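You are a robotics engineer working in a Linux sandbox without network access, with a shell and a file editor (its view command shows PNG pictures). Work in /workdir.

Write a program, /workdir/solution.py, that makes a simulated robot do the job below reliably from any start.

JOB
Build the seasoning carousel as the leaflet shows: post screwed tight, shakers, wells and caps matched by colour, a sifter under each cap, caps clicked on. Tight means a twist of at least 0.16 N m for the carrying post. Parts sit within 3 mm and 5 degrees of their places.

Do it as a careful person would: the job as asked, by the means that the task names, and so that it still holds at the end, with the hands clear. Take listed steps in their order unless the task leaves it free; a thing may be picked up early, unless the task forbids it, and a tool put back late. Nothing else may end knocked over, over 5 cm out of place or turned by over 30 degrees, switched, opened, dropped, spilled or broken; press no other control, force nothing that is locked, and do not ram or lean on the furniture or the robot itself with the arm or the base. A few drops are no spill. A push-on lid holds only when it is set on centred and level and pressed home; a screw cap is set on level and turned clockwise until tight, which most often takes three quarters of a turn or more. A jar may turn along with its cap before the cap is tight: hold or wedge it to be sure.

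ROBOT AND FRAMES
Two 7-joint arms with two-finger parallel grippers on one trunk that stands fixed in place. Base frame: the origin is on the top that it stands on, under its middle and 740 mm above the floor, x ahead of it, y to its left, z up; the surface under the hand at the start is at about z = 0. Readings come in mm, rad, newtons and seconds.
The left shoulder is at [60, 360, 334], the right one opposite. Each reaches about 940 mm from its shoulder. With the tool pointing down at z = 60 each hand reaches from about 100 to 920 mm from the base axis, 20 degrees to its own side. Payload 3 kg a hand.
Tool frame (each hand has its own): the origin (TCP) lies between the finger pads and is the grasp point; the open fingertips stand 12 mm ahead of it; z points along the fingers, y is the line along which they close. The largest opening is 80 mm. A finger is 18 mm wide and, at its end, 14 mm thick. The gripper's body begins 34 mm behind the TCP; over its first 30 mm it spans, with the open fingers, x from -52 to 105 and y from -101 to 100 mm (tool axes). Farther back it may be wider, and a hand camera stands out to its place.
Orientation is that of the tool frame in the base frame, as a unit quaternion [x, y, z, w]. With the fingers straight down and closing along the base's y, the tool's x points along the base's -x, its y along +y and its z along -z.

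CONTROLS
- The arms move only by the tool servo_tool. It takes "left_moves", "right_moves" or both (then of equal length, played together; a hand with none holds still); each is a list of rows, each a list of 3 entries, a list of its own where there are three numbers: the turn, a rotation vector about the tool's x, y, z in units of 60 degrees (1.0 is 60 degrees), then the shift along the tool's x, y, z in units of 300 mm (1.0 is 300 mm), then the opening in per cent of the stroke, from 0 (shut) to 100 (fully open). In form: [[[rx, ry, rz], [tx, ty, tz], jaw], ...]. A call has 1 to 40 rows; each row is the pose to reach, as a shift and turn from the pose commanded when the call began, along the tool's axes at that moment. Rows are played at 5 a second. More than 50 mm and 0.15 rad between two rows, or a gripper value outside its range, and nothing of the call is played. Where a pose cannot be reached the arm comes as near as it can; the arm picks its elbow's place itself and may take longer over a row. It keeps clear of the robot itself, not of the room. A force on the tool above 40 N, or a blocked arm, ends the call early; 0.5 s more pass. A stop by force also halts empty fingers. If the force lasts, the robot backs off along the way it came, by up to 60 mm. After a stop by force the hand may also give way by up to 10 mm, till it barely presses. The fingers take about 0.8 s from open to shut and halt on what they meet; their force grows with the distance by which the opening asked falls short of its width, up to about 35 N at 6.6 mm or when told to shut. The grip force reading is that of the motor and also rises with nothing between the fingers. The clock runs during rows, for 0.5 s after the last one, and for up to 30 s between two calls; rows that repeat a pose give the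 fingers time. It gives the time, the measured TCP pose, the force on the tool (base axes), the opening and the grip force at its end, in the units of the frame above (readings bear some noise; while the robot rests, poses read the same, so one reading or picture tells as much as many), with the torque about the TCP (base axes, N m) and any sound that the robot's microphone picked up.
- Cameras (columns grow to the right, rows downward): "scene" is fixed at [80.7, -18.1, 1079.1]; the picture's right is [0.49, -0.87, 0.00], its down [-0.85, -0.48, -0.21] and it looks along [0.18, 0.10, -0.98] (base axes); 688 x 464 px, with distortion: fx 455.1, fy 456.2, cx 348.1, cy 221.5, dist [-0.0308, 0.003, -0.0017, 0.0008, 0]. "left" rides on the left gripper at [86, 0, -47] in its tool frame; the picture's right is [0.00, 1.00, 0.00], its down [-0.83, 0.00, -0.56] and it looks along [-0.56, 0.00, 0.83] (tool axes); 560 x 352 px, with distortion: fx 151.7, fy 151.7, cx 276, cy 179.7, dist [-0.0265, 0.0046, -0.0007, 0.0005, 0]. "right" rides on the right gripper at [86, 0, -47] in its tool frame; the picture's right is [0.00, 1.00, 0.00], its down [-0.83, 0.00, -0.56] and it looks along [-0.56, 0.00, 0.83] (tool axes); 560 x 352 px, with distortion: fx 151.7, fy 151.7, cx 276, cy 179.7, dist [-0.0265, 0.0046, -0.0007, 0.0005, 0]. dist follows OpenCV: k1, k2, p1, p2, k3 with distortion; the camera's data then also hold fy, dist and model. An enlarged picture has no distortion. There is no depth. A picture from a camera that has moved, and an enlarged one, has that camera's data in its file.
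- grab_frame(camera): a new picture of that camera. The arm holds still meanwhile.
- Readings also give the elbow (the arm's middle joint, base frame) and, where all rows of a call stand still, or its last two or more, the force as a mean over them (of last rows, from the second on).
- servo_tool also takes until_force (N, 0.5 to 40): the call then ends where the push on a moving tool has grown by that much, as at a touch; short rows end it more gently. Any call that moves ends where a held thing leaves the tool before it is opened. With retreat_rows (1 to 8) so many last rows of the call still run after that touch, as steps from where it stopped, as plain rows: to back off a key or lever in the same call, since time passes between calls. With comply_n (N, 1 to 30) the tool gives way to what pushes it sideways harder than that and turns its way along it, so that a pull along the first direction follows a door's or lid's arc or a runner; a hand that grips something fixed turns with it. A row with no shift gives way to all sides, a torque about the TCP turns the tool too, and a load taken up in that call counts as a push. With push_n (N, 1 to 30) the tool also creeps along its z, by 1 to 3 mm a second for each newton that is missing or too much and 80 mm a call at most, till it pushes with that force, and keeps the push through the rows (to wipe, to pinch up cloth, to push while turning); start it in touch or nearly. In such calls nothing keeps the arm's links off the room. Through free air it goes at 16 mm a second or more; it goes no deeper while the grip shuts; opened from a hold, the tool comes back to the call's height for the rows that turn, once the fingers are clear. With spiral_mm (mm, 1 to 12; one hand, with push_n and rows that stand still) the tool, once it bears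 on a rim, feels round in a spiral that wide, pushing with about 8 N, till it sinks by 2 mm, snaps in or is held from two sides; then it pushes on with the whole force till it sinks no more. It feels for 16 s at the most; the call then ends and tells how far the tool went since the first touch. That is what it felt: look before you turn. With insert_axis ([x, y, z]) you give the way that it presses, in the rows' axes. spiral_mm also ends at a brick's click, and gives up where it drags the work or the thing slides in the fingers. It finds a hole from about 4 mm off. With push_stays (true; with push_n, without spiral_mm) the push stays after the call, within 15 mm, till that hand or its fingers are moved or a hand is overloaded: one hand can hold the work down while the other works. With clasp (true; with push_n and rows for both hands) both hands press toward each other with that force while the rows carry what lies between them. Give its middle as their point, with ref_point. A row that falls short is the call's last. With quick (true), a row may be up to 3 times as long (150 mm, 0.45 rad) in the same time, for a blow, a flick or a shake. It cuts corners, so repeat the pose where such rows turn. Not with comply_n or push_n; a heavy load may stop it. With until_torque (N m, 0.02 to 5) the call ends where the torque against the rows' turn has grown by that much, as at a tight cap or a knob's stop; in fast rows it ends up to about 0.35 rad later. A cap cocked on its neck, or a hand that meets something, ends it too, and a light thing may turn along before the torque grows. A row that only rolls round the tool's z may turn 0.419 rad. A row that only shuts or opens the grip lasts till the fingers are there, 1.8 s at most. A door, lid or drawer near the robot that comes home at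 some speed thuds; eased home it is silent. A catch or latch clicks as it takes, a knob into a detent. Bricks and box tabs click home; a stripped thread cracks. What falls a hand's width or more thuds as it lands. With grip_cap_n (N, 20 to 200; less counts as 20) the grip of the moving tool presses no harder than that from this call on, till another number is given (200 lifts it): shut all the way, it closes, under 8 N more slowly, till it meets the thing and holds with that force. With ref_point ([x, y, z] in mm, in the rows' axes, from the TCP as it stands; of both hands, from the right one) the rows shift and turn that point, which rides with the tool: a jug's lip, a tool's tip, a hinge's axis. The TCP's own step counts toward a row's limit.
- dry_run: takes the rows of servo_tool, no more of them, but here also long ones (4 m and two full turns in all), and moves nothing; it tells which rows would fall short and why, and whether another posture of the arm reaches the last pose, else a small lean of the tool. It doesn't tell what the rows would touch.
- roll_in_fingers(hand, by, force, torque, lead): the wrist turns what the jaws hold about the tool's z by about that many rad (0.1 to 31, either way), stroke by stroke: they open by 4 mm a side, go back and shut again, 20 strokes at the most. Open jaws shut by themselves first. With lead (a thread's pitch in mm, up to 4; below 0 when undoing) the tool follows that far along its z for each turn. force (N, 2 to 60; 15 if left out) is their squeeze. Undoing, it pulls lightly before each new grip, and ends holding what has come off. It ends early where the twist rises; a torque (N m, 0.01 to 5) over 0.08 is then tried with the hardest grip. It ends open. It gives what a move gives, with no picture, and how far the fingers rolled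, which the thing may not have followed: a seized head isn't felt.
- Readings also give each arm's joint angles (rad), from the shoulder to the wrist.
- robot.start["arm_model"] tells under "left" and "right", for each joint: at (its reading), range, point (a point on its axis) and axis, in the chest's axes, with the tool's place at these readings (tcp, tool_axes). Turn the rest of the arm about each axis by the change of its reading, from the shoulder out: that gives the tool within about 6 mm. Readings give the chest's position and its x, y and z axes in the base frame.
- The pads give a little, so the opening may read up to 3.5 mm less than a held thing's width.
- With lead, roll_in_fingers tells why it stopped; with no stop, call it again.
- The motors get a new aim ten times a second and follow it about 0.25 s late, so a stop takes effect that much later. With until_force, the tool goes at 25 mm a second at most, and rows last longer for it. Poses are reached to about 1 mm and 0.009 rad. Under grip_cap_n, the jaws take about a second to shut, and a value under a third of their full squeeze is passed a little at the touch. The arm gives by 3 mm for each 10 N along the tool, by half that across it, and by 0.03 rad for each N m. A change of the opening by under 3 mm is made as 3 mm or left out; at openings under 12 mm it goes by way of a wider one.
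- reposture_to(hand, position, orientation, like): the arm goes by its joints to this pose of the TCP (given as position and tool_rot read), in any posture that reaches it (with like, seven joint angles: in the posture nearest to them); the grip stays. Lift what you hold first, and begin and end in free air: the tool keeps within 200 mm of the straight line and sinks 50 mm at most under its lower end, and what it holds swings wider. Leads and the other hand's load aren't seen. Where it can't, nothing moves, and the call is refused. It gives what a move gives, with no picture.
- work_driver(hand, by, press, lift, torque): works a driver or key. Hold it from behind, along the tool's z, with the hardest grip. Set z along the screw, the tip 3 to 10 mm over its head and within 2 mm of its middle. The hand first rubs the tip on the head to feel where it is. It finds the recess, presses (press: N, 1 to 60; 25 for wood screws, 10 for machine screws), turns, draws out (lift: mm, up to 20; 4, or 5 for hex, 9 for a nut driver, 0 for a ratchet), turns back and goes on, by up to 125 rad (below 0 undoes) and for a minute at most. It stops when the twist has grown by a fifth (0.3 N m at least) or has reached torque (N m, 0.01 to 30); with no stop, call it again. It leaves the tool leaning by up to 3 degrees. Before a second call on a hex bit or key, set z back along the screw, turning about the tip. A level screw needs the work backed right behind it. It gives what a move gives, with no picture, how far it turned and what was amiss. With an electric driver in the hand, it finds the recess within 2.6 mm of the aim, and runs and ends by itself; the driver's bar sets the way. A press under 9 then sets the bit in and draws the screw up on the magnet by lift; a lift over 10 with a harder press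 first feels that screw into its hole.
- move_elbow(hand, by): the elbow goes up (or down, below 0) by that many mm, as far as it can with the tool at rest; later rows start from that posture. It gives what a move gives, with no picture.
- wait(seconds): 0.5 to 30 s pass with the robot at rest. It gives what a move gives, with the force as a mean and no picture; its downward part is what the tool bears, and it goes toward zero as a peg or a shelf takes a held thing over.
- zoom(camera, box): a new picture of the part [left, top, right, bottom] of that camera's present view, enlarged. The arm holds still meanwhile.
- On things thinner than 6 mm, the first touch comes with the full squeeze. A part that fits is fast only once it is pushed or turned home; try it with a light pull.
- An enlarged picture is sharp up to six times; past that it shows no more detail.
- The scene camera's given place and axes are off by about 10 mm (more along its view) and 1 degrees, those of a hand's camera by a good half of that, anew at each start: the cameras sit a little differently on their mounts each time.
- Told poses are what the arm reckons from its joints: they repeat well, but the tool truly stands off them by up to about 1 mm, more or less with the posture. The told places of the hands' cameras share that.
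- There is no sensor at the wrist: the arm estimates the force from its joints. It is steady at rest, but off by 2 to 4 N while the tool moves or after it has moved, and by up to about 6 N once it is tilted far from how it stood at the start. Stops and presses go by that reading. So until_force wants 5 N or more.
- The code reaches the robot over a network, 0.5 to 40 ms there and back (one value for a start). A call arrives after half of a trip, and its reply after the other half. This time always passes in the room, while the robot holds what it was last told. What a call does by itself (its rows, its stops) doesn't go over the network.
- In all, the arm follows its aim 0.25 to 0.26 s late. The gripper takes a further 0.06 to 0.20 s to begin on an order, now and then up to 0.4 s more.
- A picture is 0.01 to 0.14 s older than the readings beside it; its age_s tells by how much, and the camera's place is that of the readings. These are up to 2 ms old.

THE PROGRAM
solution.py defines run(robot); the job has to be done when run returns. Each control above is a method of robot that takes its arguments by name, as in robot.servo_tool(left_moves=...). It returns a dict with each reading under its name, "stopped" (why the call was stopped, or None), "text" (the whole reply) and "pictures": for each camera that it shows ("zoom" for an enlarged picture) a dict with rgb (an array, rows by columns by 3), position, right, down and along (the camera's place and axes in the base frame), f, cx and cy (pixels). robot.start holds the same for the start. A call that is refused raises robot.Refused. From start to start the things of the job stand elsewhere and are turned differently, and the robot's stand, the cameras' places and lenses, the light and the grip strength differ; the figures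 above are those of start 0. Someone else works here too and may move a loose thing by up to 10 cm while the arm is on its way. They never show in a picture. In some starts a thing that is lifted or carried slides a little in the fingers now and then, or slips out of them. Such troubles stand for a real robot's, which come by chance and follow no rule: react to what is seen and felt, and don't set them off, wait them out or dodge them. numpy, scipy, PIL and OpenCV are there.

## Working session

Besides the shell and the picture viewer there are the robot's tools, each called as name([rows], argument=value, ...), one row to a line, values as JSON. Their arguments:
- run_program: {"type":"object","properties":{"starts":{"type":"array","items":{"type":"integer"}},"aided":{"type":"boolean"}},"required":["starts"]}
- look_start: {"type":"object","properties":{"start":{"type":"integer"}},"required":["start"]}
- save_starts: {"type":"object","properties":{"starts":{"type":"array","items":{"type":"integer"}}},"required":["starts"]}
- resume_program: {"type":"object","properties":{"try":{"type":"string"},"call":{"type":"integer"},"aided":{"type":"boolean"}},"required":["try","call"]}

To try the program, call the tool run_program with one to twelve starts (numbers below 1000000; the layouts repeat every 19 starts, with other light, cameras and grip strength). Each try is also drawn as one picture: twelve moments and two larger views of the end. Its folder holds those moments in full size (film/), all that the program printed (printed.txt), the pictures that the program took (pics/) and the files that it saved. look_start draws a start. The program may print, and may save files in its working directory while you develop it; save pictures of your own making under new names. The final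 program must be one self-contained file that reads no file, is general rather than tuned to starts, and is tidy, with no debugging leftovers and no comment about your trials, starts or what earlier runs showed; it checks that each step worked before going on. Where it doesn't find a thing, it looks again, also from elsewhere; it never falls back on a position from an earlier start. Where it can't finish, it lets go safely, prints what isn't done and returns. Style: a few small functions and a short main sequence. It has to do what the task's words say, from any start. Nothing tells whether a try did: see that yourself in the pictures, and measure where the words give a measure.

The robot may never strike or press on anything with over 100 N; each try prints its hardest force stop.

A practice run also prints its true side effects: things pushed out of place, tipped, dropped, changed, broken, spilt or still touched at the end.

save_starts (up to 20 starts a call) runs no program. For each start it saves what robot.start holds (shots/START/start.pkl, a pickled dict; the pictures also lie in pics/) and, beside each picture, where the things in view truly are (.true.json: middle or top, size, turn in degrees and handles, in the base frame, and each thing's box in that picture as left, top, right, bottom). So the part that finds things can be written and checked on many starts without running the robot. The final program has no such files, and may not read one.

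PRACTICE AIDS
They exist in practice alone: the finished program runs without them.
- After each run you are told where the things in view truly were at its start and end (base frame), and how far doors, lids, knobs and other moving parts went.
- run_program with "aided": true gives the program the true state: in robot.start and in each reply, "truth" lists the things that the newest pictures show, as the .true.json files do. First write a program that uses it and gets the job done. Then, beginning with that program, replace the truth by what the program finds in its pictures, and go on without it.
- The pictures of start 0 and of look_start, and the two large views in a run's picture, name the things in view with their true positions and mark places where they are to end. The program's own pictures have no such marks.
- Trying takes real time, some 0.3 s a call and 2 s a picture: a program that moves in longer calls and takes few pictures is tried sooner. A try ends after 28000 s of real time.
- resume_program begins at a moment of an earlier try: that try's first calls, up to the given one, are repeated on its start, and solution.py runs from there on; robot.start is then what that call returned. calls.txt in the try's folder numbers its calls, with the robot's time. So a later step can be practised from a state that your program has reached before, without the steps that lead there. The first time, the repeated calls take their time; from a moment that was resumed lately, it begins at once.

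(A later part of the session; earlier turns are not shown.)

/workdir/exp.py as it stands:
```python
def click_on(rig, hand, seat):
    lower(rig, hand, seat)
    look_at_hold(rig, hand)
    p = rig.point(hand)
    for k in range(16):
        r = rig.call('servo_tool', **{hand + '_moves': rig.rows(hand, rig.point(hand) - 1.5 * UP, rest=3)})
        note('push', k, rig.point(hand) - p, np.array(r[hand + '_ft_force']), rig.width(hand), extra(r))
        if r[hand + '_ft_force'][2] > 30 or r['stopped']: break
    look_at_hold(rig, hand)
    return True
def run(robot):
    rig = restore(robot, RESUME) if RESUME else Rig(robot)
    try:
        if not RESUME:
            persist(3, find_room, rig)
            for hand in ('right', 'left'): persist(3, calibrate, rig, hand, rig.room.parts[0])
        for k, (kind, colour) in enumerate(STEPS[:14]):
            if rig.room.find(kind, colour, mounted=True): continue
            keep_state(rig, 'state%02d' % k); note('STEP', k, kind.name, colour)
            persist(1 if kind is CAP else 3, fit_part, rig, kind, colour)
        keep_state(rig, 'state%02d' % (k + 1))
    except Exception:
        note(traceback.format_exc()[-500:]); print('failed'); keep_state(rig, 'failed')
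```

View /workdir/tmp/m.png

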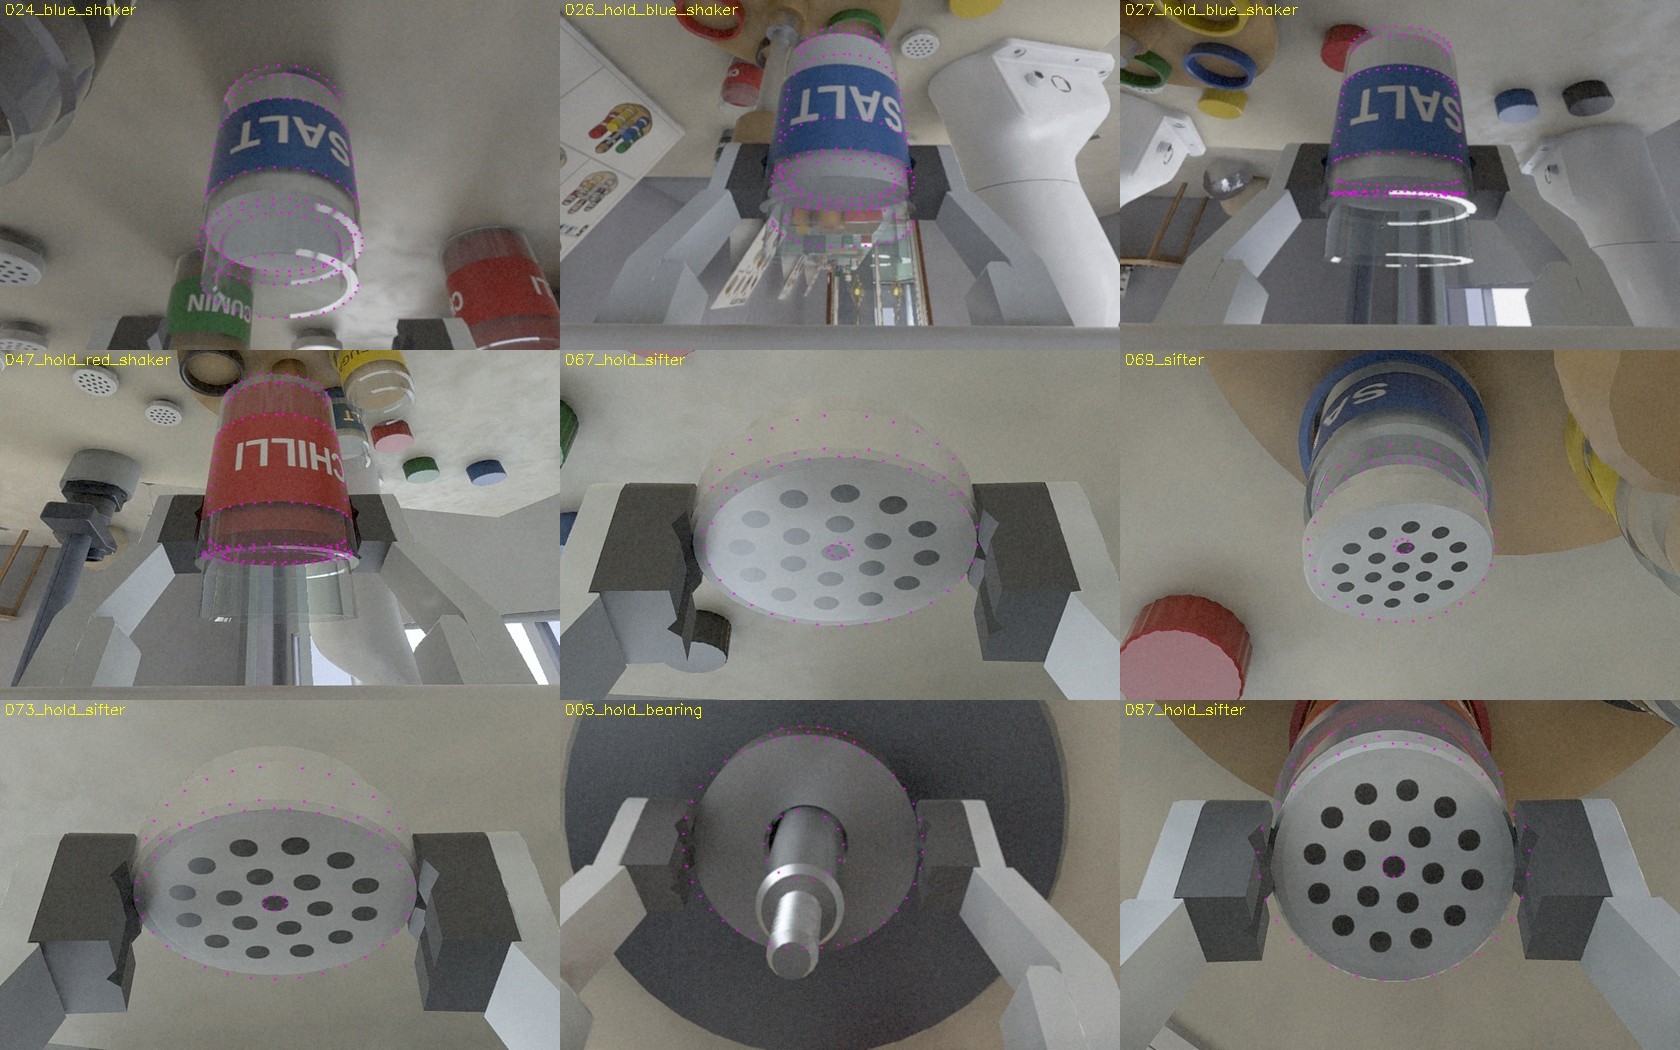

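```bash
cd /workdir && wc -l src/*.py && cat build.sh && cat src/a_kin.py src/b_room.py src/c_rig.py
```

```text
  158 src/a_kin.py
  105 src/b_room.py
  197 src/c_rig.py
  175 src/d_sight.py
  111 src/e_parts.py
  179 src/f_survey.py
   83 src/g_close.py
  112 src/h_plan.py
  255 src/i_hands.py
 1375 total
#!/bin/sh
cd /workdir
if [ "$1" = final ]; then cat src/[a-z]_*.py > solution.py
else
  cat src/[a-y]_*.py exphead.py > solution.py
  if [ -n "$1" ]; then python -c "
import base64,pickle
b=open('$1','rb').read(); print('import base64; RESUME = pickle.loads(base64.b64decode(%r))' % base64.b64encode(b))" >> solution.py
  python -c "import pickle; print('resume at call', pickle.load(open('$1','rb'))['calls'])"
  else echo "RESUME = None" >> solution.py; fi
  cat exp.py >> solution.py
fi
python -m py_compile solution.py
import itertools
from collections import namedtuple
from contextlib import contextmanager, suppress
from dataclasses import dataclass, field

import cv2
import numpy as np
from scipy import ndimage
from scipy.optimize import least_squares, linear_sum_assignment
from scipy.spatial.transform import Rotation

# Lengths are in mm; angles are in rad unless they are called degrees.

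UP = np.array([0.0, 0.0, 1.0])
HANDS = ("left", "right")
OTHER = {"left": "right", "right": "left"}


class Trouble(Exception):
    """A step that did not work."""


class Lost(Trouble):
    """A part is not where it was thought to be."""


def turn(axis, angle):
    """Rotation matrices about the x, y or z axis (0, 1, 2)."""
    angle = np.asarray(angle, float)
    i, j = (axis + 1) % 3, (axis + 2) % 3
    m = np.zeros(angle.shape + (3, 3))
    m[..., axis, axis] = 1
    m[..., i, i] = m[..., j, j] = np.cos(angle)
    m[..., j, i] = np.sin(angle)
    m[..., i, j] = -np.sin(angle)
    return m


def tool_axes(yaw, lean):
    """Fingers down, camera toward yaw; a positive lean raises the camera (degrees)."""
    down = np.diag([1.0, -1.0, -1.0])
    return turn(2, np.radians(yaw)) @ turn(1, -np.radians(lean)) @ down


def wrap(angle):
    return (angle + np.pi) % (2 * np.pi) - np.pi


def norm(v):
    return np.linalg.norm(v, axis=-1)


def heading(angle):
    """Level unit vectors at angles from the base's x."""
    return np.stack([np.cos(angle), np.sin(angle), np.zeros_like(angle)], -1)


def grid(*ranges):
    """All combinations of the values, one to a row."""
    return np.stack(np.meshgrid(*ranges, indexing="ij"), -1).reshape(-1, len(ranges)).astype(float)


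def around(point, reach, step):
    """A level grid of points round a point."""
    offsets = np.arange(-reach, reach + step / 2, step)
    return point + grid(offsets, offsets, [0])


# ---------------------------------------------------------------- kinematics

QUARTER = np.pi / 2
LINKS = [(0, 334, 0), (0, 0, -QUARTER), (0, 316, QUARTER), (82.5, 0, QUARTER),
         (-82.5, 384, -QUARTER), (0, 0, QUARTER), (88, 0, QUARTER)]
TOOL_LENGTH, TOOL_TWIST = 207.0, 0.75 * np.pi
JOINT_SIGN = np.array([1, 1, 1, -1, 1, -1, 1])
JOINT_ZERO = np.array([0, 0, 0, 0, 0, np.pi, np.pi / 4])
JOINT_LOW = np.array([-2.862, -1.727, -2.862, 0.105, -2.862, -0.575, -3.647])
JOINT_HIGH = np.array([2.862, 1.727, 2.862, 3.036, 2.862, 3.124, 2.076])
ARM_FOOT = np.array([60.0, -360.0, 0.0])
MIRROR = {"right": np.array([1.0, 1.0, 1.0]), "left": np.array([1.0, -1.0, 1.0])}


def link_frames(hand, q):
    """Origins and axes of the foot, the seven links and the tool, for postures q (n by 7)."""
    angles = q * JOINT_SIGN + JOINT_ZERO
    p = np.tile(ARM_FOOT, (len(q), 1))
    r = np.tile(np.eye(3), (len(q), 1, 1))
    origins, axes = [p], [r]
    for k, (across, along, twist) in enumerate(LINKS):
        r = r @ turn(0, twist)
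        p = p + r @ np.array([across, 0, along])
        r = r @ turn(2, angles[:, k])
        origins.append(p)
        axes.append(r)
    origins.append(p + TOOL_LENGTH * r[:, :, 2])
    axes.append(r @ turn(2, TOOL_TWIST) * MIRROR[hand])
    return np.stack(origins, 1) * MIRROR[hand], np.stack(axes, 1) * MIRROR[hand][:, None]


def tool_pose(hand, q):
    origins, axes = link_frames(hand, np.atleast_2d(q))
    shape = np.shape(q)[:-1]
    return origins[:, -1].reshape(shape + (3,)), axes[:, -1].reshape(shape + (3, 3))


def joint_room(q):
    return np.minimum(q - JOINT_LOW, JOINT_HIGH - q).min(-1)


def postures(hand, points, axes, samples=48):
    """Postures that reach the tool poses, and for each the index of its pose."""
    m = MIRROR[hand]
    index = np.repeat(np.arange(len(points)), samples)
    last = np.tile(np.linspace(JOINT_LOW[6], JOINT_HIGH[6], samples + 2)[1:-1], len(points))
    r7 = (m[:, None] * axes * m)[index] @ turn(2, -TOOL_TWIST)
    r6 = r7 @ turn(2, -last - JOINT_ZERO[6]) @ turn(0, -QUARTER)
    wrist = (points * m)[index] - TOOL_LENGTH * r7[:, :, 2] - LINKS[6][0] * r6[:, :, 0]
    back = ARM_FOOT + LINKS[0][1] * UP - wrist
    upper, fore = complex(-LINKS[3][0], -LINKS[2][1]), complex(*LINKS[4][:2])
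    back6 = np.einsum("nij,ni->nj", r6, back)
    found = []
    with np.errstate(invalid="ignore"):
        span = (abs(upper) ** 2 + abs(fore) ** 2 - norm(back) ** 2) / (2 * abs(upper * fore))
        a4 = np.arccos(span) + np.angle(upper) - np.angle(fore)
        back4 = upper * np.exp(-1j * a4) - fore
        rise = np.arcsin(back4.imag / norm(back6[:, :2]))
        for a6 in np.array([rise, np.pi - rise]) - np.arctan2(back6[:, 1], back6[:, 0]):
            r5 = r6 @ turn(2, -a6) @ turn(0, -QUARTER)
            back5 = np.einsum("nij,ni->nj", r5, back) / back4.real[:, None]
            a5 = np.arctan2(-back5[:, 1], back5[:, 0])
            r3 = r5 @ turn(2, -a5) @ turn(0, QUARTER) @ turn(2, -a4) @ turn(0, -QUARTER)
            for s in (1, -1):
                found.append(np.stack([
                    np.arctan2(s * r3[:, 1, 2], s * r3[:, 0, 2]), s * np.arccos(r3[:, 2, 2]),
                    np.arctan2(s * r3[:, 2, 1], -s * r3[:, 2, 0]), -wrap(a4), a5,
                    wrap(np.pi - a6 - 1) + 1, last], 1))
        q = np.concatenate(found)
        valid = joint_room(q) > 0
    return q[valid], np.tile(index, 4)[valid]


def follow(hand, q, points, axes, steps=4):
    """Postures passed when the tool goes straight to a pose with the least joint motion."""
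    p0, r0 = tool_pose(hand, q)
    swing = Rotation.from_matrix(axes @ r0.swapaxes(-1, -2)).as_rotvec()
    passed = []
    for share in np.arange(1, steps + 1) / steps:
        p, r = p0 + share * (points - p0), Rotation.from_rotvec(share * swing).as_matrix() @ r0
        for _ in range(2):
            origins, frames = link_frames(hand, q)
            spin = frames[:, 1:8, :, 2] * JOINT_SIGN[:, None] * MIRROR[hand][1]
            jacobian = np.concatenate([np.cross(spin, origins[:, 8:] - origins[:, 1:8]) / 300, spin], 2)
            twist = Rotation.from_matrix(r @ frames[:, 8].swapaxes(1, 2)).as_rotvec()
            error = np.concatenate([(p - origins[:, 8]) / 300, twist], 1)
            gram = jacobian.swapaxes(1, 2) @ jacobian + 1e-3 * np.eye(6)
            q = q + (jacobian @ np.linalg.solve(gram, error[..., None]))[..., 0]
        passed.append(q)
    return np.stack(passed, 1)


# ---------------------------------------------------------------- clearance

def row_of(a, b, count, radius):
    return [(*p, radius) for p in np.linspace(a, b, count)]


def both_sides(balls):
    return balls + [(x, -y, z, r) for x, y, z, r in balls]


# The robot as balls (x, y, z, radius) in the frames of its links; 8 is the tool.
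ARM_BALLS = {
    0: row_of((0, 0, 10), (0, 0, 120), 4, 66) + both_sides([(-45, 30, 15, 60), (-100, 30, 25, 60)]) + [(-60, 0, 75, 62)],
    1: row_of((0, 0, -170), (0, 0, -120), 2, 57) + [(0, -35, -60, 57)] + row_of((0, -25, 0), (0, -75, 0), 2, 58),
    2: row_of((0, 0, 25), (0, 0, 75), 2, 58) + [(0, -60, 35, 57)] + row_of((0, -120, 0), (0, -170, 0), 2, 57),
    3: [(0, 0, -95, 57), (35, 25, -50, 55)] + row_of((82, 25, 0), (82, 62, 0), 2, 55),
    4: row_of((0, 0, 25), (0, 0, 62), 2, 55) + [(-45, 50, 25, 55), (-82, 95, 0, 57)],
    5: [(0, 0, -225, 56), (0, 35, -180, 48)] + row_of((0, 70, -135), (0, 88, -50), 3, 36) + [(0, 35, 0, 50), (0, 82, 0, 50)],
    6: [(0, 0, 5, 50), (45, 5, 0, 46)] + row_of((88, -15, 0), (88, 38, 0), 2, 47),
    8: [(0, 0, -135, 47)] + both_sides([(0, 62, -130, 28)] + row_of((0, 12, -88), (0, 78, -88), 4, 27)
                                      + row_of((0, 11, -60), (0, 80, -60), 4, 24)
                                      + row_of((11, 7, -44), (11, 92, -44), 6, 9)
                                      + row_of((-11, 7, -44), (-11, 92, -44), 6, 9) + [(-46, 10, -53, 8)])
    + [(-40, 0, -70, 20), (90, 0, -69, 23), (55, 0, -86, 14)],
}
BALL_LINK = np.array([k for k, balls in ARM_BALLS.items() for _ in balls])
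BALLS = np.array([b for balls in ARM_BALLS.values() for b in balls], float)
MAST = np.array([(-5, 0, 25, -50, 1200), (0, 0, 72, -50, 140)], float)
ROBOT_FEET = [(np.zeros(3), 60)] + [(ARM_FOOT * MIRROR[hand], 66) for hand in HANDS]
LEAFLET_SLOPE, LEAFLET_HEIGHT, LEAFLET_WIDTH = np.radians(62), 285.0, 430.0


def finger_balls(gap):
    half = gap / 2
    return np.array(both_sides([(3, half + 7, 5, 7), (-3, half + 7, 5, 7), (0, half + 8, -6, 9), (0, half + 17, -26, 12)]))


def place_balls(hand, q, extra):
    """Centres, radii and link numbers of the arm's balls and of extra ones that ride with the tool."""
    balls = np.concatenate([BALLS, extra])
    link = np.concatenate([BALL_LINK, np.full(len(extra), 9)])
    origins, axes = link_frames(hand, q)
    centres = np.concatenate([origins[:, min(k, 8), None] + balls[link == k, :3] @ axes[:, min(k, 8)].swapaxes(1, 2)
                              for k in np.unique(link)], 1)
    return centres, balls[:, 3], link


def ball_gap(a, radii_a, b, radii_b):
    square = (a * a).sum(-1)[..., :, None] + (b * b).sum(-1)[..., None, :] - 2 * a @ b.swapaxes(-1, -2)
    return (np.sqrt(np.maximum(square, 0)) - radii_a[:, None] - radii_b).min((-1, -2))


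def cylinder_gap(centres, radii, cylinders):
    """Least gap to upright cylinders (x, y, radius, bottom, top)."""
    gap = np.full(len(centres), 1000.0)
    for x, y, radius, bottom, top in cylinders:
        side = np.hypot(centres[..., 0] - x, centres[..., 1] - y) - radius
        end = np.maximum(bottom - centres[..., 2], centres[..., 2] - top)
        gap = np.minimum(gap, (np.hypot(np.maximum(side, 0), np.maximum(end, 0)) - radii).min(1))
    return gap


def self_gap(centres, radii, link):
    def between(a, b):
        return ball_gap(centres[:, a], radii[a], centres[:, b], radii[b])
    return np.minimum.reduce([between(link <= 2, (link == 5) | (link == 6)), between(link <= 4, link >= 8) - 11,
                              between(link == 5, (link >= 8) & (radii < 40)) + 25])


@dataclass
class Room:
    """What stands round the robot. What is not seen yet is taken to be near and high."""
    right: float = -430.0
    left: float = 430.0
    front: float = 760.0
    leaflet: tuple = (420.0, -700.0, 700.0)
    clutter: float = 110.0
    parts: list = field(default_factory=list)
    surveyed: bool = False

    def fixed_gap(self, centres, radii):
        """Gap to the walls, the curtain, the cabinet beside the table, the camera mast and the leaflet."""
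        x, y, z = np.moveaxis(centres, -1, 0)
        wall = y - (self.right - 85)
        curtain = np.hypot(np.maximum(y - (self.right - 40), 0), np.maximum(230 - x, 0))
        cabinet = np.hypot(np.maximum(self.left - y, 0), np.maximum(z - 60, 0))
        edge, first, last = self.leaflet
        face = np.maximum(z * np.cos(LEAFLET_SLOPE) - (x - edge) * np.sin(LEAFLET_SLOPE), z - LEAFLET_HEIGHT)
        leaflet = np.hypot(np.maximum(face, 0), np.maximum(np.maximum(first - y, y - last), 0))
        gap = np.minimum.reduce([wall - 20, curtain - 20, cabinet, self.front - x, leaflet - 5, 1000 - z])
        return np.minimum((gap - radii).min(1), cylinder_gap(centres, radii, MAST) - 10)

    def part_gap(self, centres, radii, skip=()):
        solids = [solid for part in self.parts if part not in skip for solid in part.solids()]
        return cylinder_gap(centres, radii, solids)

    def mounted(self):
        return [part for part in self.parts if part.mounted]

    def find(self, kind, colour="", mounted=False):
        """The parts of a kind, and of a colour if they have one."""
        return [part for part in self.parts
                if part.kind is kind and part.mounted == mounted and part.colour in ("", colour or part.colour)]


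# ---------------------------------------------------------------- the robot

FULL_GAP = 80.0
PARKED = np.array([0.1, -1.0, 0.0, 2.2, 0.0, 1.9, 0.0])
NO_LOAD = np.zeros((0, 4))
Lens = namedtuple("Lens", "at axes focal centre size")


class Rig:
    """The robot with its last readings, its loads and its picture of the room."""

    def __init__(self, robot):
        self.robot, self.read, self.room = robot, dict(robot.start), Room()
        self.jaw = {hand: FULL_GAP for hand in HANDS}
        self.hold = {hand: None for hand in HANDS}
        self.mount = {hand: np.zeros(6) for hand in HANDS}
        self.lens = {hand: self.lens_of(hand, robot.start["pictures"][hand]) for hand in HANDS}
        self.random = np.random.default_rng(0)

    def call(self, control, **arguments):
        try:
            reply = getattr(self.robot, control)(**arguments)
        except self.robot.Refused as refusal:
            raise Trouble(f"{control} was refused: {refusal}") from None
        self.read.update(reply)
        return reply

    def lens_of(self, hand, picture):
        axes = np.array([picture[name] for name in ("right", "down", "along")]) @ self.axes(hand)
        return Lens((picture["position"] - self.point(hand)) @ self.axes(hand), axes, picture["f"],
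                    np.array([picture["cx"], picture["cy"]]), picture["rgb"].shape[1::-1])

    def joints(self, hand):
        return np.array(self.read[hand + "_joint angles"])

    def width(self, hand):
        return self.read[hand + "_width"]

    def point(self, hand):
        return np.array(self.read[hand + "_position"])

    def axes(self, hand):
        return Rotation.from_quat(self.read[hand + "_tool_rot"]).as_matrix()

    def yaw(self, hand):
        across = self.axes(hand)[:, 1]
        return np.degrees(np.arctan2(across[0], -across[1]))

    def load(self, hand):
        return self.hold[hand].balls() if self.hold[hand] else NO_LOAD

    def rows(self, hand, point, axes=None, step=25.0, rest=0):
        """Rows for a straight move of the tool."""
        now = self.axes(hand)
        shift = now.T @ (point - self.point(hand))
        swing = np.zeros(3) if axes is None else Rotation.from_matrix(now.T @ axes).as_rotvec()
        count = int(np.clip(np.ceil(max(norm(shift) / step, norm(swing) / 0.1)), 1, 40 - rest))
        shares = [*np.arange(1, count + 1) / count, *[1.0] * rest]
        opening = 100 * self.jaw[hand] / FULL_GAP
        return [[(s * swing * 3 / np.pi).tolist(), (s * shift / 300).tolist(), opening] for s in shares]

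    def glide(self, hand, point, axes=None, step=25.0, rest=0, **options):
        return self.call("servo_tool", **{hand + "_moves": self.rows(hand, point, axes, step, rest)}, **options)

    def set_jaw(self, hand, gap, **options):
        self.jaw[hand] = gap
        return self.glide(hand, self.point(hand), rest=2, **options)

    def gaps(self, hand, q, gap=None, load=None, skip=(), keep=22.0, other=None):
        """For postures q: the room left round the arm, and the gap to the parts and the table.

        keep is how far the arm is to stay from itself; other is the other arm's posture.
        """
        gap = self.width(hand) if gap is None else gap
        extra = np.concatenate([finger_balls(gap), self.load(hand) if load is None else load])
        centres, radii, link = place_balls(hand, q, extra)
        other = self.joints(OTHER[hand]) if other is None else other
        others, other_radii, _ = place_balls(OTHER[hand], other[None], finger_balls(FULL_GAP))
        moving, body = link >= 3, np.arange(len(link)) < len(BALLS)
        arm = np.minimum.reduce([
            self_gap(centres, radii, link) - keep, 400 * (joint_room(q) - 0.03),
            ball_gap(centres[:, moving], radii[moving], others[0], other_radii) - 20,
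            self.room.fixed_gap(centres[:, moving], radii[moving])])
        table = (centres[:, moving & body, 2] - radii[moving & body]).min(1) - self.room.clutter
        return arm, np.minimum(table, self.room.part_gap(centres[:, link >= 5], radii[link >= 5], skip))


# ---------------------------------------------------------------- travel

MOST_TILT = 20.0


def joint_distance(a, b):
    return norm((a - b) * [1, 1, 0.8, 0.8, 0.5, 0.5, 0.3])


def joint_line(a, b, step):
    return np.linspace(a, b, int(np.abs(b - a).max() / step) + 2)


def way_test(rig, hand, ends, tilt, load, other):
    """A test of postures on the way; it asks no more room than the two ends have."""
    def lowest(q):
        centres, radii, link = place_balls(hand, q, np.concatenate([finger_balls(FULL_GAP), load]))
        return (centres[:, link == 9, 2] - radii[link == 9]).min(1)

    arm, parts = rig.gaps(hand, ends, load=load, other=other)
    need = min(arm.min() - 3, 2), min(parts.min() - 3, 18), min(lowest(ends).min() - 3, max(80, 30 + rig.room.clutter))
    upright = tool_pose(hand, ends[0])[1][2]

    def passes(q):
        arm, parts = rig.gaps(hand, q, load=load, other=other)
        level = tool_pose(hand, q)[1][:, 2] @ upright >= np.cos(np.radians(tilt))
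        return (arm > need[0]) & (parts > need[1]) & (lowest(q) > need[2]) & level
    return passes


def via_postures(rig, hand, ends, count=160):
    """Postures above and between the two ends, with the tool leaning as at either."""
    points, axes = tool_pose(hand, ends)
    share = rig.random.uniform(-0.2, 1.2, (count, 1)).clip(0, 1)
    points = points[0] + share * (points[1] - points[0]) + rig.random.normal([40, 0, 90], [70, 70, 70], (count, 3))
    axes = turn(2, rig.random.normal(0, 1.2, count)) @ axes[(share[:, 0] > 0.5).astype(int)]
    q = postures(hand, points, axes, 24)[0]
    mixed = ends[0] + rig.random.uniform(0, 1, (count, 7)) * (ends[1] - ends[0]) + rig.random.normal(0, 0.25, (count, 7))
    return np.concatenate([q, mixed])


def plan_way(rig, hand, start, goal, load, other=None):
    """Corner postures of a clear way by the joints, or None. A load is kept upright."""
    ends = np.array([start, goal])
    passes = way_test(rig, hand, ends, MOST_TILT if len(load) else 180.0, load, other)

    def clear(a, b):
        line = joint_line(a, b, 0.04)
        return passes(line[3::6]).all() and passes(line).all() if len(line) > 4 else passes(line).all()

    if clear(start, goal):
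        return [start, goal]
    vias = via_postures(rig, hand, ends)
    vias = vias[np.argsort(joint_distance(start, vias) + joint_distance(vias, goal))]
    vias = np.concatenate([vias[:300], rig.random.permutation(vias[300:])[:300]])
    trees = [[start]], [[goal]]
    for via in vias[passes(vias)][:120]:
        joined = []
        for tree in trees:
            nearest = sorted(tree, key=lambda way: joint_distance(way[-1], via) + 0.5 * len(way))
            way = next((way for way in nearest[:2] if clear(way[-1], via)), None)
            if way:
                tree.append(way + [via])
                joined.append(way)
        if len(joined) == 2:
            return joined[0] + [via] + joined[1][::-1]
    return None


def drive(rig, hand, way):
    """Plays a planned way in short joint moves; tells whether the robot took them all."""
    for a, b in zip(way, way[1:]):
        for q in joint_line(a, b, 0.9)[1:]:
            point, axes = tool_pose(hand, q)
            try:
                reply = rig.call("reposture_to", hand=hand, position=point.tolist(), like=q.tolist(),
                                 orientation=Rotation.from_matrix(axes).as_quat().tolist())
            except Trouble:
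                return False
            if reply["stopped"]:
                raise Trouble(f"the {hand} arm stopped on its way: {reply['stopped']}")
    return True


def travel(rig, hand, goals):
    """Goes to the first of the postures that a clear way leads to."""
    for goal in goals:
        way = plan_way(rig, hand, rig.joints(hand), goal, rig.load(hand))
        if way and drive(rig, hand, way):
            return goal
    raise Trouble(f"no clear way for the {hand} arm")


def park(rig, hand):
    if np.abs(rig.joints(hand) - PARKED).max() > 0.25:
        travel(rig, hand, [PARKED] * 4)


def go_to_any(rig, hand, points, axes, spare=2.0):
    """Takes the empty hand to whichever of the poses is roomy and near."""
    park(rig, OTHER[hand])
    q = postures(hand, points, axes)[0]
    q = q[np.argsort(joint_distance(rig.joints(hand), q))[:1500]]
    if len(q):
        arm, parts = rig.gaps(hand, q)
        cost = joint_distance(rig.joints(hand), q) - 0.04 * np.minimum(arm, 30) + 3 * (arm < spare)
        q = q[[k for k in np.argsort(cost) if arm[k] > 2 and parts[k] > 20]]
    travel(rig, hand, q[:40:8])
```

```bash
cd /workdir && cat src/d_sight.py src/e_parts.py
```

```text
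# ---------------------------------------------------------------- pictures

# Round things are told by their outlines. A rim is (radius, height, first, last): it shows where
# the line of sight rises between these angles (degrees) from its outward direction.
# A wall is (radius, bottom, top): its two flanks show.
Outline = namedtuple("Outline", "rims walls")
NEAR, FAR, ROUND = (0, 88), (92, 180), (0, 180)


class View:
    """A picture with the place of its camera, put right by the error of the camera's mount."""

    def __init__(self, picture, mount):
        self.picture = picture
        self.tones = np.log(picture["rgb"].astype(np.float32) + 12)
        self.slopes = {}
        self.place(mount)

    def place(self, mount):
        told = np.array([self.picture[name] for name in ("right", "down", "along")])
        self.eye = np.array(self.picture["position"]) + mount[:3] @ told
        self.axes = Rotation.from_rotvec(mount[3:]).as_matrix() @ told

    def pixels(self, points):
        local = (points - self.eye) @ self.axes.T
        depth = np.maximum(local[..., 2:], 1.0)
        return local[..., :2] / depth * self.picture["f"] + [self.picture["cx"], self.picture["cy"]]

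    def scale(self, point):
        """Pixels to the mm at a point."""
        return self.picture["f"] / ((point - self.eye) @ self.axes[2])

    def shows(self, points, margin=0.0):
        """Which points lie in the picture by a margin (mm), and above the fingers."""
        local = (points - self.eye) @ self.axes.T
        pixels, edge = self.pixels(points), margin * self.scale(points)[..., None]
        inside = (pixels > edge) & (pixels < self.tones.shape[1::-1] - edge)
        return inside.all(-1) & (local[..., 1] + margin < 0.42 * local[..., 2])

    def sample(self, image, pixels):
        """Values of an image at pixels; not a number outside it."""
        rows = pixels.reshape(-1, pixels.shape[-2], 2).astype(np.float32)
        values = [cv2.remap(image, rows[k:k + 30000], None, cv2.INTER_LINEAR, borderValue=[np.nan] * 4)
                  for k in range(0, len(rows), 30000)]
        return np.concatenate(values).reshape(pixels.shape[:-1] + image.shape[2:])

    def contrast(self, pixels, normals, blur):
        """The size of a step in colour across and along an edge."""
        if blur not in self.slopes:
            smooth = cv2.GaussianBlur(self.tones, (0, 0), blur)
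            x, y = (cv2.Sobel(smooth, -1, *d) * (np.hypot(blur, 1) * 2.5 / 8) for d in ((1, 0), (0, 1)))
            x, y = (2.5 * g - 1.9 * g.mean(2, keepdims=True) for g in (x, y))
            self.slopes[blur] = np.dstack([(x * x).sum(2), (x * y).sum(2), (y * y).sum(2)])
        xx, xy, yy = np.moveaxis(self.sample(self.slopes[blur], pixels), -1, 0)
        across = xx * normals[..., 0] ** 2 + 2 * xy * normals[..., 0] * normals[..., 1] + yy * normals[..., 1] ** 2
        return across, xx + yy - across


def outline_points(outline, base, axis, eye, spacing):
    """Points and directions of an outline for bases (n by 3), and which of them the eye can see."""
    to_eye = eye - base
    rise = to_eye @ axis
    toward = to_eye - rise[:, None] * axis
    away = np.maximum(norm(toward), 1e-6)
    toward = (toward / away[:, None])[:, None]
    beside = np.cross(axis, toward)
    points, directions, shown = [], [], []
    for radius, height, first, last in outline.rims:
        angle = np.linspace(0, 2 * np.pi, int(np.clip(2 * np.pi * radius / spacing, 16, 120)), endpoint=False)[:, None]
        points.append(base[:, None] + height * axis + radius * (np.cos(angle) * toward + np.sin(angle) * beside))
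        directions.append(np.cos(angle) * beside - np.sin(angle) * toward)
        sight = np.degrees(np.arctan2(rise[:, None] - height, away[:, None] * np.cos(angle.T) - radius))
        shown.append((sight >= first) & (sight <= last))
    for radius, bottom, top in outline.walls:
        count = int((top - bottom) / spacing / 1.5) + 1
        height = np.tile(np.linspace(bottom, top, count + 2)[1:-1], 2)[:, None]
        share = np.minimum(radius / away, 1)[:, None, None]
        side = np.repeat([-1, 1], count)[:, None] * np.sqrt(1 - share ** 2)
        points.append(base[:, None] + height * axis + radius * (share * toward + side * beside))
        directions.append(np.broadcast_to(axis, points[-1].shape))
        shown.append(np.broadcast_to(share[:, 0] < 0.7, points[-1].shape[:2]))
    return np.concatenate(points, 1), np.concatenate(directions, 1), np.concatenate(shown, 1)


def edge_lines(view, points, directions):
    """Pixels and normals in the picture of edges through points."""
    pixels = view.pixels(points)
    along = view.pixels(points + 0.1 * directions) - pixels
    return pixels, along[..., ::-1] * [1, -1] / (norm(along)[..., None] + 1e-9)


def edge_match(view, points, directions, slack):
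    """From -1 to 1, how well the picture has such edges; slack (mm) is how far off they may lie."""
    blur = np.clip(round(2 * slack * view.scale(points.reshape(-1, 3).mean(0))) / 2, 1, 12)
    across, along = view.contrast(*edge_lines(view, points, directions), blur)
    return np.nan_to_num((across - 2 * along) / (across + 2 * along + 0.06 ** 2))


def outline_match(view, outline, bases, axis, slack):
    """For each base: how many of the outline's points lie on edges, and how many could be seen."""
    points, directions, shown = outline_points(outline, bases, axis, view.eye, 3.0 + slack)
    return (edge_match(view, points, directions, slack) * shown).sum(1), shown.sum(1)


def outline_score(view, outline, bases, axis=UP, slack=1.0):
    matched, shown = outline_match(view, outline, bases, axis, slack)
    return matched / np.maximum(shown, 1)


def outline_pixels(view, outline, base, axis=UP):
    points, directions, shown = outline_points(outline, base[None], axis, view.eye, 2.0)
    return *edge_lines(view, points[0], directions[0]), shown[0]


def edge_pixels(view, pixels, normals, reach):
    """For each outline pixel the edge near it, and how much to trust that edge."""
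    offsets = np.linspace(-reach, reach, 41)
    across, along = view.contrast(pixels[:, None] + offsets[:, None] * normals[:, None], normals[:, None], 1.2)
    strength = np.sqrt(np.nan_to_num(across - along).clip(0))
    peak = (strength == ndimage.maximum_filter1d(strength, 5, axis=1)) & (np.abs(offsets) < reach)
    merit = peak * strength / (strength + 0.25) * np.exp(-(offsets / reach) ** 2)
    best = merit.argmax(1)
    found = strength[np.arange(len(best)), best] * (merit.max(1) > 0)
    weight = (strength - 0.7 * found[:, None]).clip(0) * (np.abs(offsets - offsets[best, None]) < 2) + 1e-9
    shift = (weight * offsets).sum(1) / weight.sum(1)
    return pixels + shift[:, None] * normals, found ** 2 / (found ** 2 + 0.08 ** 2)


def fit_outlines(scene, start, spread, reaches=(2.0, 1.0, 0.7)):
    """Moves parameters till the outlines of scene(parameters) lie on edges; spread is how well each is known.

    scene gives a list of (view, outline, base, axis). Returns the parameters and the share that lies on edges.
    """
    def traced(values):
        return [outline_pixels(*thing) for thing in scene(values)]

    def misses(values):
        return np.concatenate([((pixels - edge) * normals).sum(1) / scale
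                               for (pixels, _, _), (edge, _, normals, scale) in zip(traced(values), targets)])

    values, spread = np.array(start, float), np.asarray(spread, float)
    for reach in reaches:
        targets = []
        for (view, _, base, _), (pixels, normals, shown) in zip(scene(values), traced(values)):
            edge, trust = edge_pixels(view, pixels, normals, max(reach * view.scale(base), 2.0))
            targets.append((edge, np.where(shown, trust, np.nan), normals, view.scale(base)))
        trust = np.concatenate([target[1] for target in targets])
        miss = misses(values)
        slope = np.stack([(misses(values + 0.01 * step) - miss) / 0.01 for step in np.diag(spread)], 1)
        change = np.zeros(len(values))
        for _ in range(8):
            weight = np.nan_to_num(trust) / (1 + ((miss + slope @ change) / (0.35 * reach)) ** 2) ** 2
            change = -np.linalg.solve(slope.T * weight @ slope + 0.5 * np.eye(len(values)),
                                      slope.T * weight @ miss + 0.5 * (values - start) / spread)
        values = values + change * spread
    return values, np.nanmean(trust * (np.abs(miss + slope @ change) < 0.5 * reach))


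def photograph(rig, hand, points):
    """An enlarged picture that takes in the points, placed in the frame of the tool's readings."""
    lens = rig.lens[hand]
    local = ((points - rig.point(hand)) @ rig.axes(hand) - lens.at) @ lens.axes.T
    pixels = np.clip(local[:, :2] / np.maximum(local[:, 2:], 1) * lens.focal + lens.centre, 0, lens.size)
    box = [*np.floor(pixels.min(0)), *np.ceil(pixels.max(0))]
    rig.call("wait", seconds=0.5)
    picture = rig.call("zoom", camera=hand, box=[int(side) for side in box])["pictures"]["zoom"]
    return View(dict(picture, position=rig.point(hand) + rig.axes(hand) @ lens.at), rig.mount[hand])


def drum(base, radius, height):
    """Points on the rims of an upright drum."""
    ring = base + radius * heading(np.arange(12) * np.pi / 6)
    return np.concatenate([ring, ring + height * UP])


# ---------------------------------------------------------------- the parts

@dataclass(eq=False)
class Kind:
    name: str
    count: int
    solids: list              # (radius, bottom, top)
    outline: Outline
    least_score: float = 0.5  # of its outline, seen from afar
    paint: tuple = None       # (radius, height) of a ring that has its colour
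    width: float = None       # where the fingers take it
    tips: float = None        # the fingertips' height on it
    lift: float = None        # how far it goes straight up and down
    under: "Kind" = None      # what it is mounted on
    rise: float = None        # its base over the base of that
    depth: float = None       # how far it is guided on the way into its seat
    drop: float = 0.0         # how far over its seat it is let go
    details: tuple = ()       # rims that show only from near

    def __post_init__(self):
        self.radius, _, self.height = np.max(self.solids, 0)
        self.close_outline = Outline(self.outline.rims + list(self.details), self.outline.walls)


FOOT = Kind("foot", 1, [(70, 0, 16), (8, 0, 68)], Outline(
    [(70, 0, *NEAR), (70, 12, 0, 135), (67, 16, *ROUND), (8, 54.5, 0, 135), (3.6, 67.5, *FAR)], [(8, 18, 54)]))
BEARING = Kind("bearing", 1, [(26, 0, 9)], Outline(
    [(26, 9, *ROUND), (8.7, 8, *ROUND), (26, 3, 0, 70), (26, 6, 0, 70)], []),
    width=52, tips=1.5, lift=62, under=FOOT, rise=16, depth=33, drop=7)
TURNTABLE = Kind("turntable", 1, [(98, 0, 20), (17, 0, 30)], Outline(
    [(98, 8, *FAR), (98, 0, *NEAR), (17, 30, *ROUND), (8.5, 30, *ROUND)], []), 0.35,
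    width=34, tips=11, lift=53, under=FOOT, rise=25, depth=31)
WELL = Kind("well", 5, [(27.5, 0, 20)], Outline(
    [(27.5, 8, *NEAR), (27.5, 19.6, *FAR), (24, 19.3, *NEAR), (24, 8, 100, 180)], []), paint=(26, 20))
POST = Kind("post", 1, [(12, 0, 82), (16, 82, 108)], Outline(
    [(13, 108, *ROUND), (16, 104.8, 0, 130), (15.9, 87.7, *NEAR), (12, 14, 0, 80), (12, 0, 0, 70)],
    [(16, 89, 104), (7, 18, 66), (12, 1, 13)]), 0.28,
    width=32, tips=86, lift=30, under=TURNTABLE, rise=31, depth=12)
SHAKER = Kind("shaker", 5, [(23, 0, 56), (20.5, 56, 68)], Outline(
    [(23.2, 17.7, 0, 82), (23.2, 45.8, 0, 82), (21.5, 51.9, *FAR), (17, 55.9, *ROUND), (23, 55.9, *ROUND)],
    [(23.2, 18, 45)]), 0.36, paint=(23.2, 31),
    width=46, tips=35, lift=41, under=WELL, rise=8, depth=12,
    details=((17, 68, *NEAR), (20.5, 68, *FAR), (20.5, 56, *NEAR), (21.5, 3, 0, 82), (23, 0, 0, 82)))
SIFTER = Kind("sifter", 5, [(20.5, 0, 15)], Outline([(20.5, 14.3, *FAR), (20.5, 8, *NEAR)], []),
              width=41, tips=8, lift=20, under=SHAKER, rise=60, depth=8,
              details=((19.6, 15, *NEAR), (20.5, 14.3, 0, 70), (1.75, 15, *ROUND), (16.5, 0.9, 0, 45)))
CAP = Kind("cap", 5, [(25, 0, 23)], Outline([(24.6, 22.3, *FAR), (24.6, 0, *NEAR)], [(24.7, 1, 22)]), paint=(16, 23),
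           width=50, tips=7, lift=31, under=SIFTER, rise=-5, depth=20)
LOOSE_KINDS = (BEARING, TURNTABLE, POST, SHAKER, SIFTER, CAP)
WELL_CIRCLE = 67.0

# Colours as (log red/green, log yellow/blue).
COLOURS = {"blue": (-0.2, -0.5), "yellow": (0.15, 0.95), "red": (0.8, 0.45), "black": (0.02, 0.05), "green": (-0.33, 0.22)}


@dataclass(eq=False)
class Part:
    """base is the middle of its underside; what is mounted over a well has that well's colour."""
    kind: Kind
    base: np.ndarray
    colour: str = ""
    mounted: bool = False

    def __str__(self):
        return f"{self.colour} {self.kind.name}".strip()

    def solids(self):
        x, y, z = self.base
        return [(x, y, radius, z + bottom, z + top) for radius, bottom, top in self.kind.solids]


@dataclass
class Hold:
    """A part in the fingers: its base in the tool's frame, and the tool's lean that sets it upright."""
    part: Part
    base: np.ndarray
    lean: float

    def axis(self):
        return tool_axes(0, self.lean)[2]

    def balls(self):
        rings = []
        for radius, bottom, top in self.part.kind.solids:
            ring = (radius - 9) * heading(np.linspace(0, 2 * np.pi, int(radius / 2.5) + 1)[1:])
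            heights = np.linspace(bottom + 4, top - 4, int((top - bottom) / 24) + 1) if top > 24 else [top / 2]
            rings += [ring + height * UP for height in heights]
        centres = np.concatenate(rings) @ tool_axes(0, self.lean) + self.base
        return np.c_[centres, np.full(len(centres), 10.0)]


def paint_of(views, kind, base):
    """The colour of a part's paint ring, as far as the views show it."""
    radius, height = kind.paint
    outward = heading(np.arange(24) * np.pi / 12)
    points, tones = base + radius * outward + height * UP, []
    for view in views:
        facing = ((view.eye - points) * outward).sum(1) > 0.15 * norm(view.eye - points)
        shown = view.shows(points) & (facing | (kind is not SHAKER))
        tones.append(view.sample(view.tones, view.pixels(points)[None])[0, shown])
    tones = np.concatenate(tones)
    red, green, blue = np.median(tones[np.isfinite(tones[:, 0])], 0) if np.isfinite(tones).any() else np.zeros(3)
    return np.array([red - green, (red + green) / 2 - blue])


def deal_colours(paints, names=tuple(COLOURS)):
    """Gives each paint another of the colours, so that they fit best."""
    misfit = norm(np.reshape(paints, (-1, 1, 2)) - np.reshape([COLOURS[name] for name in names], (-1, 2))) ** 2
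    return [names[k] for k in linear_sum_assignment(misfit)[1]]
```

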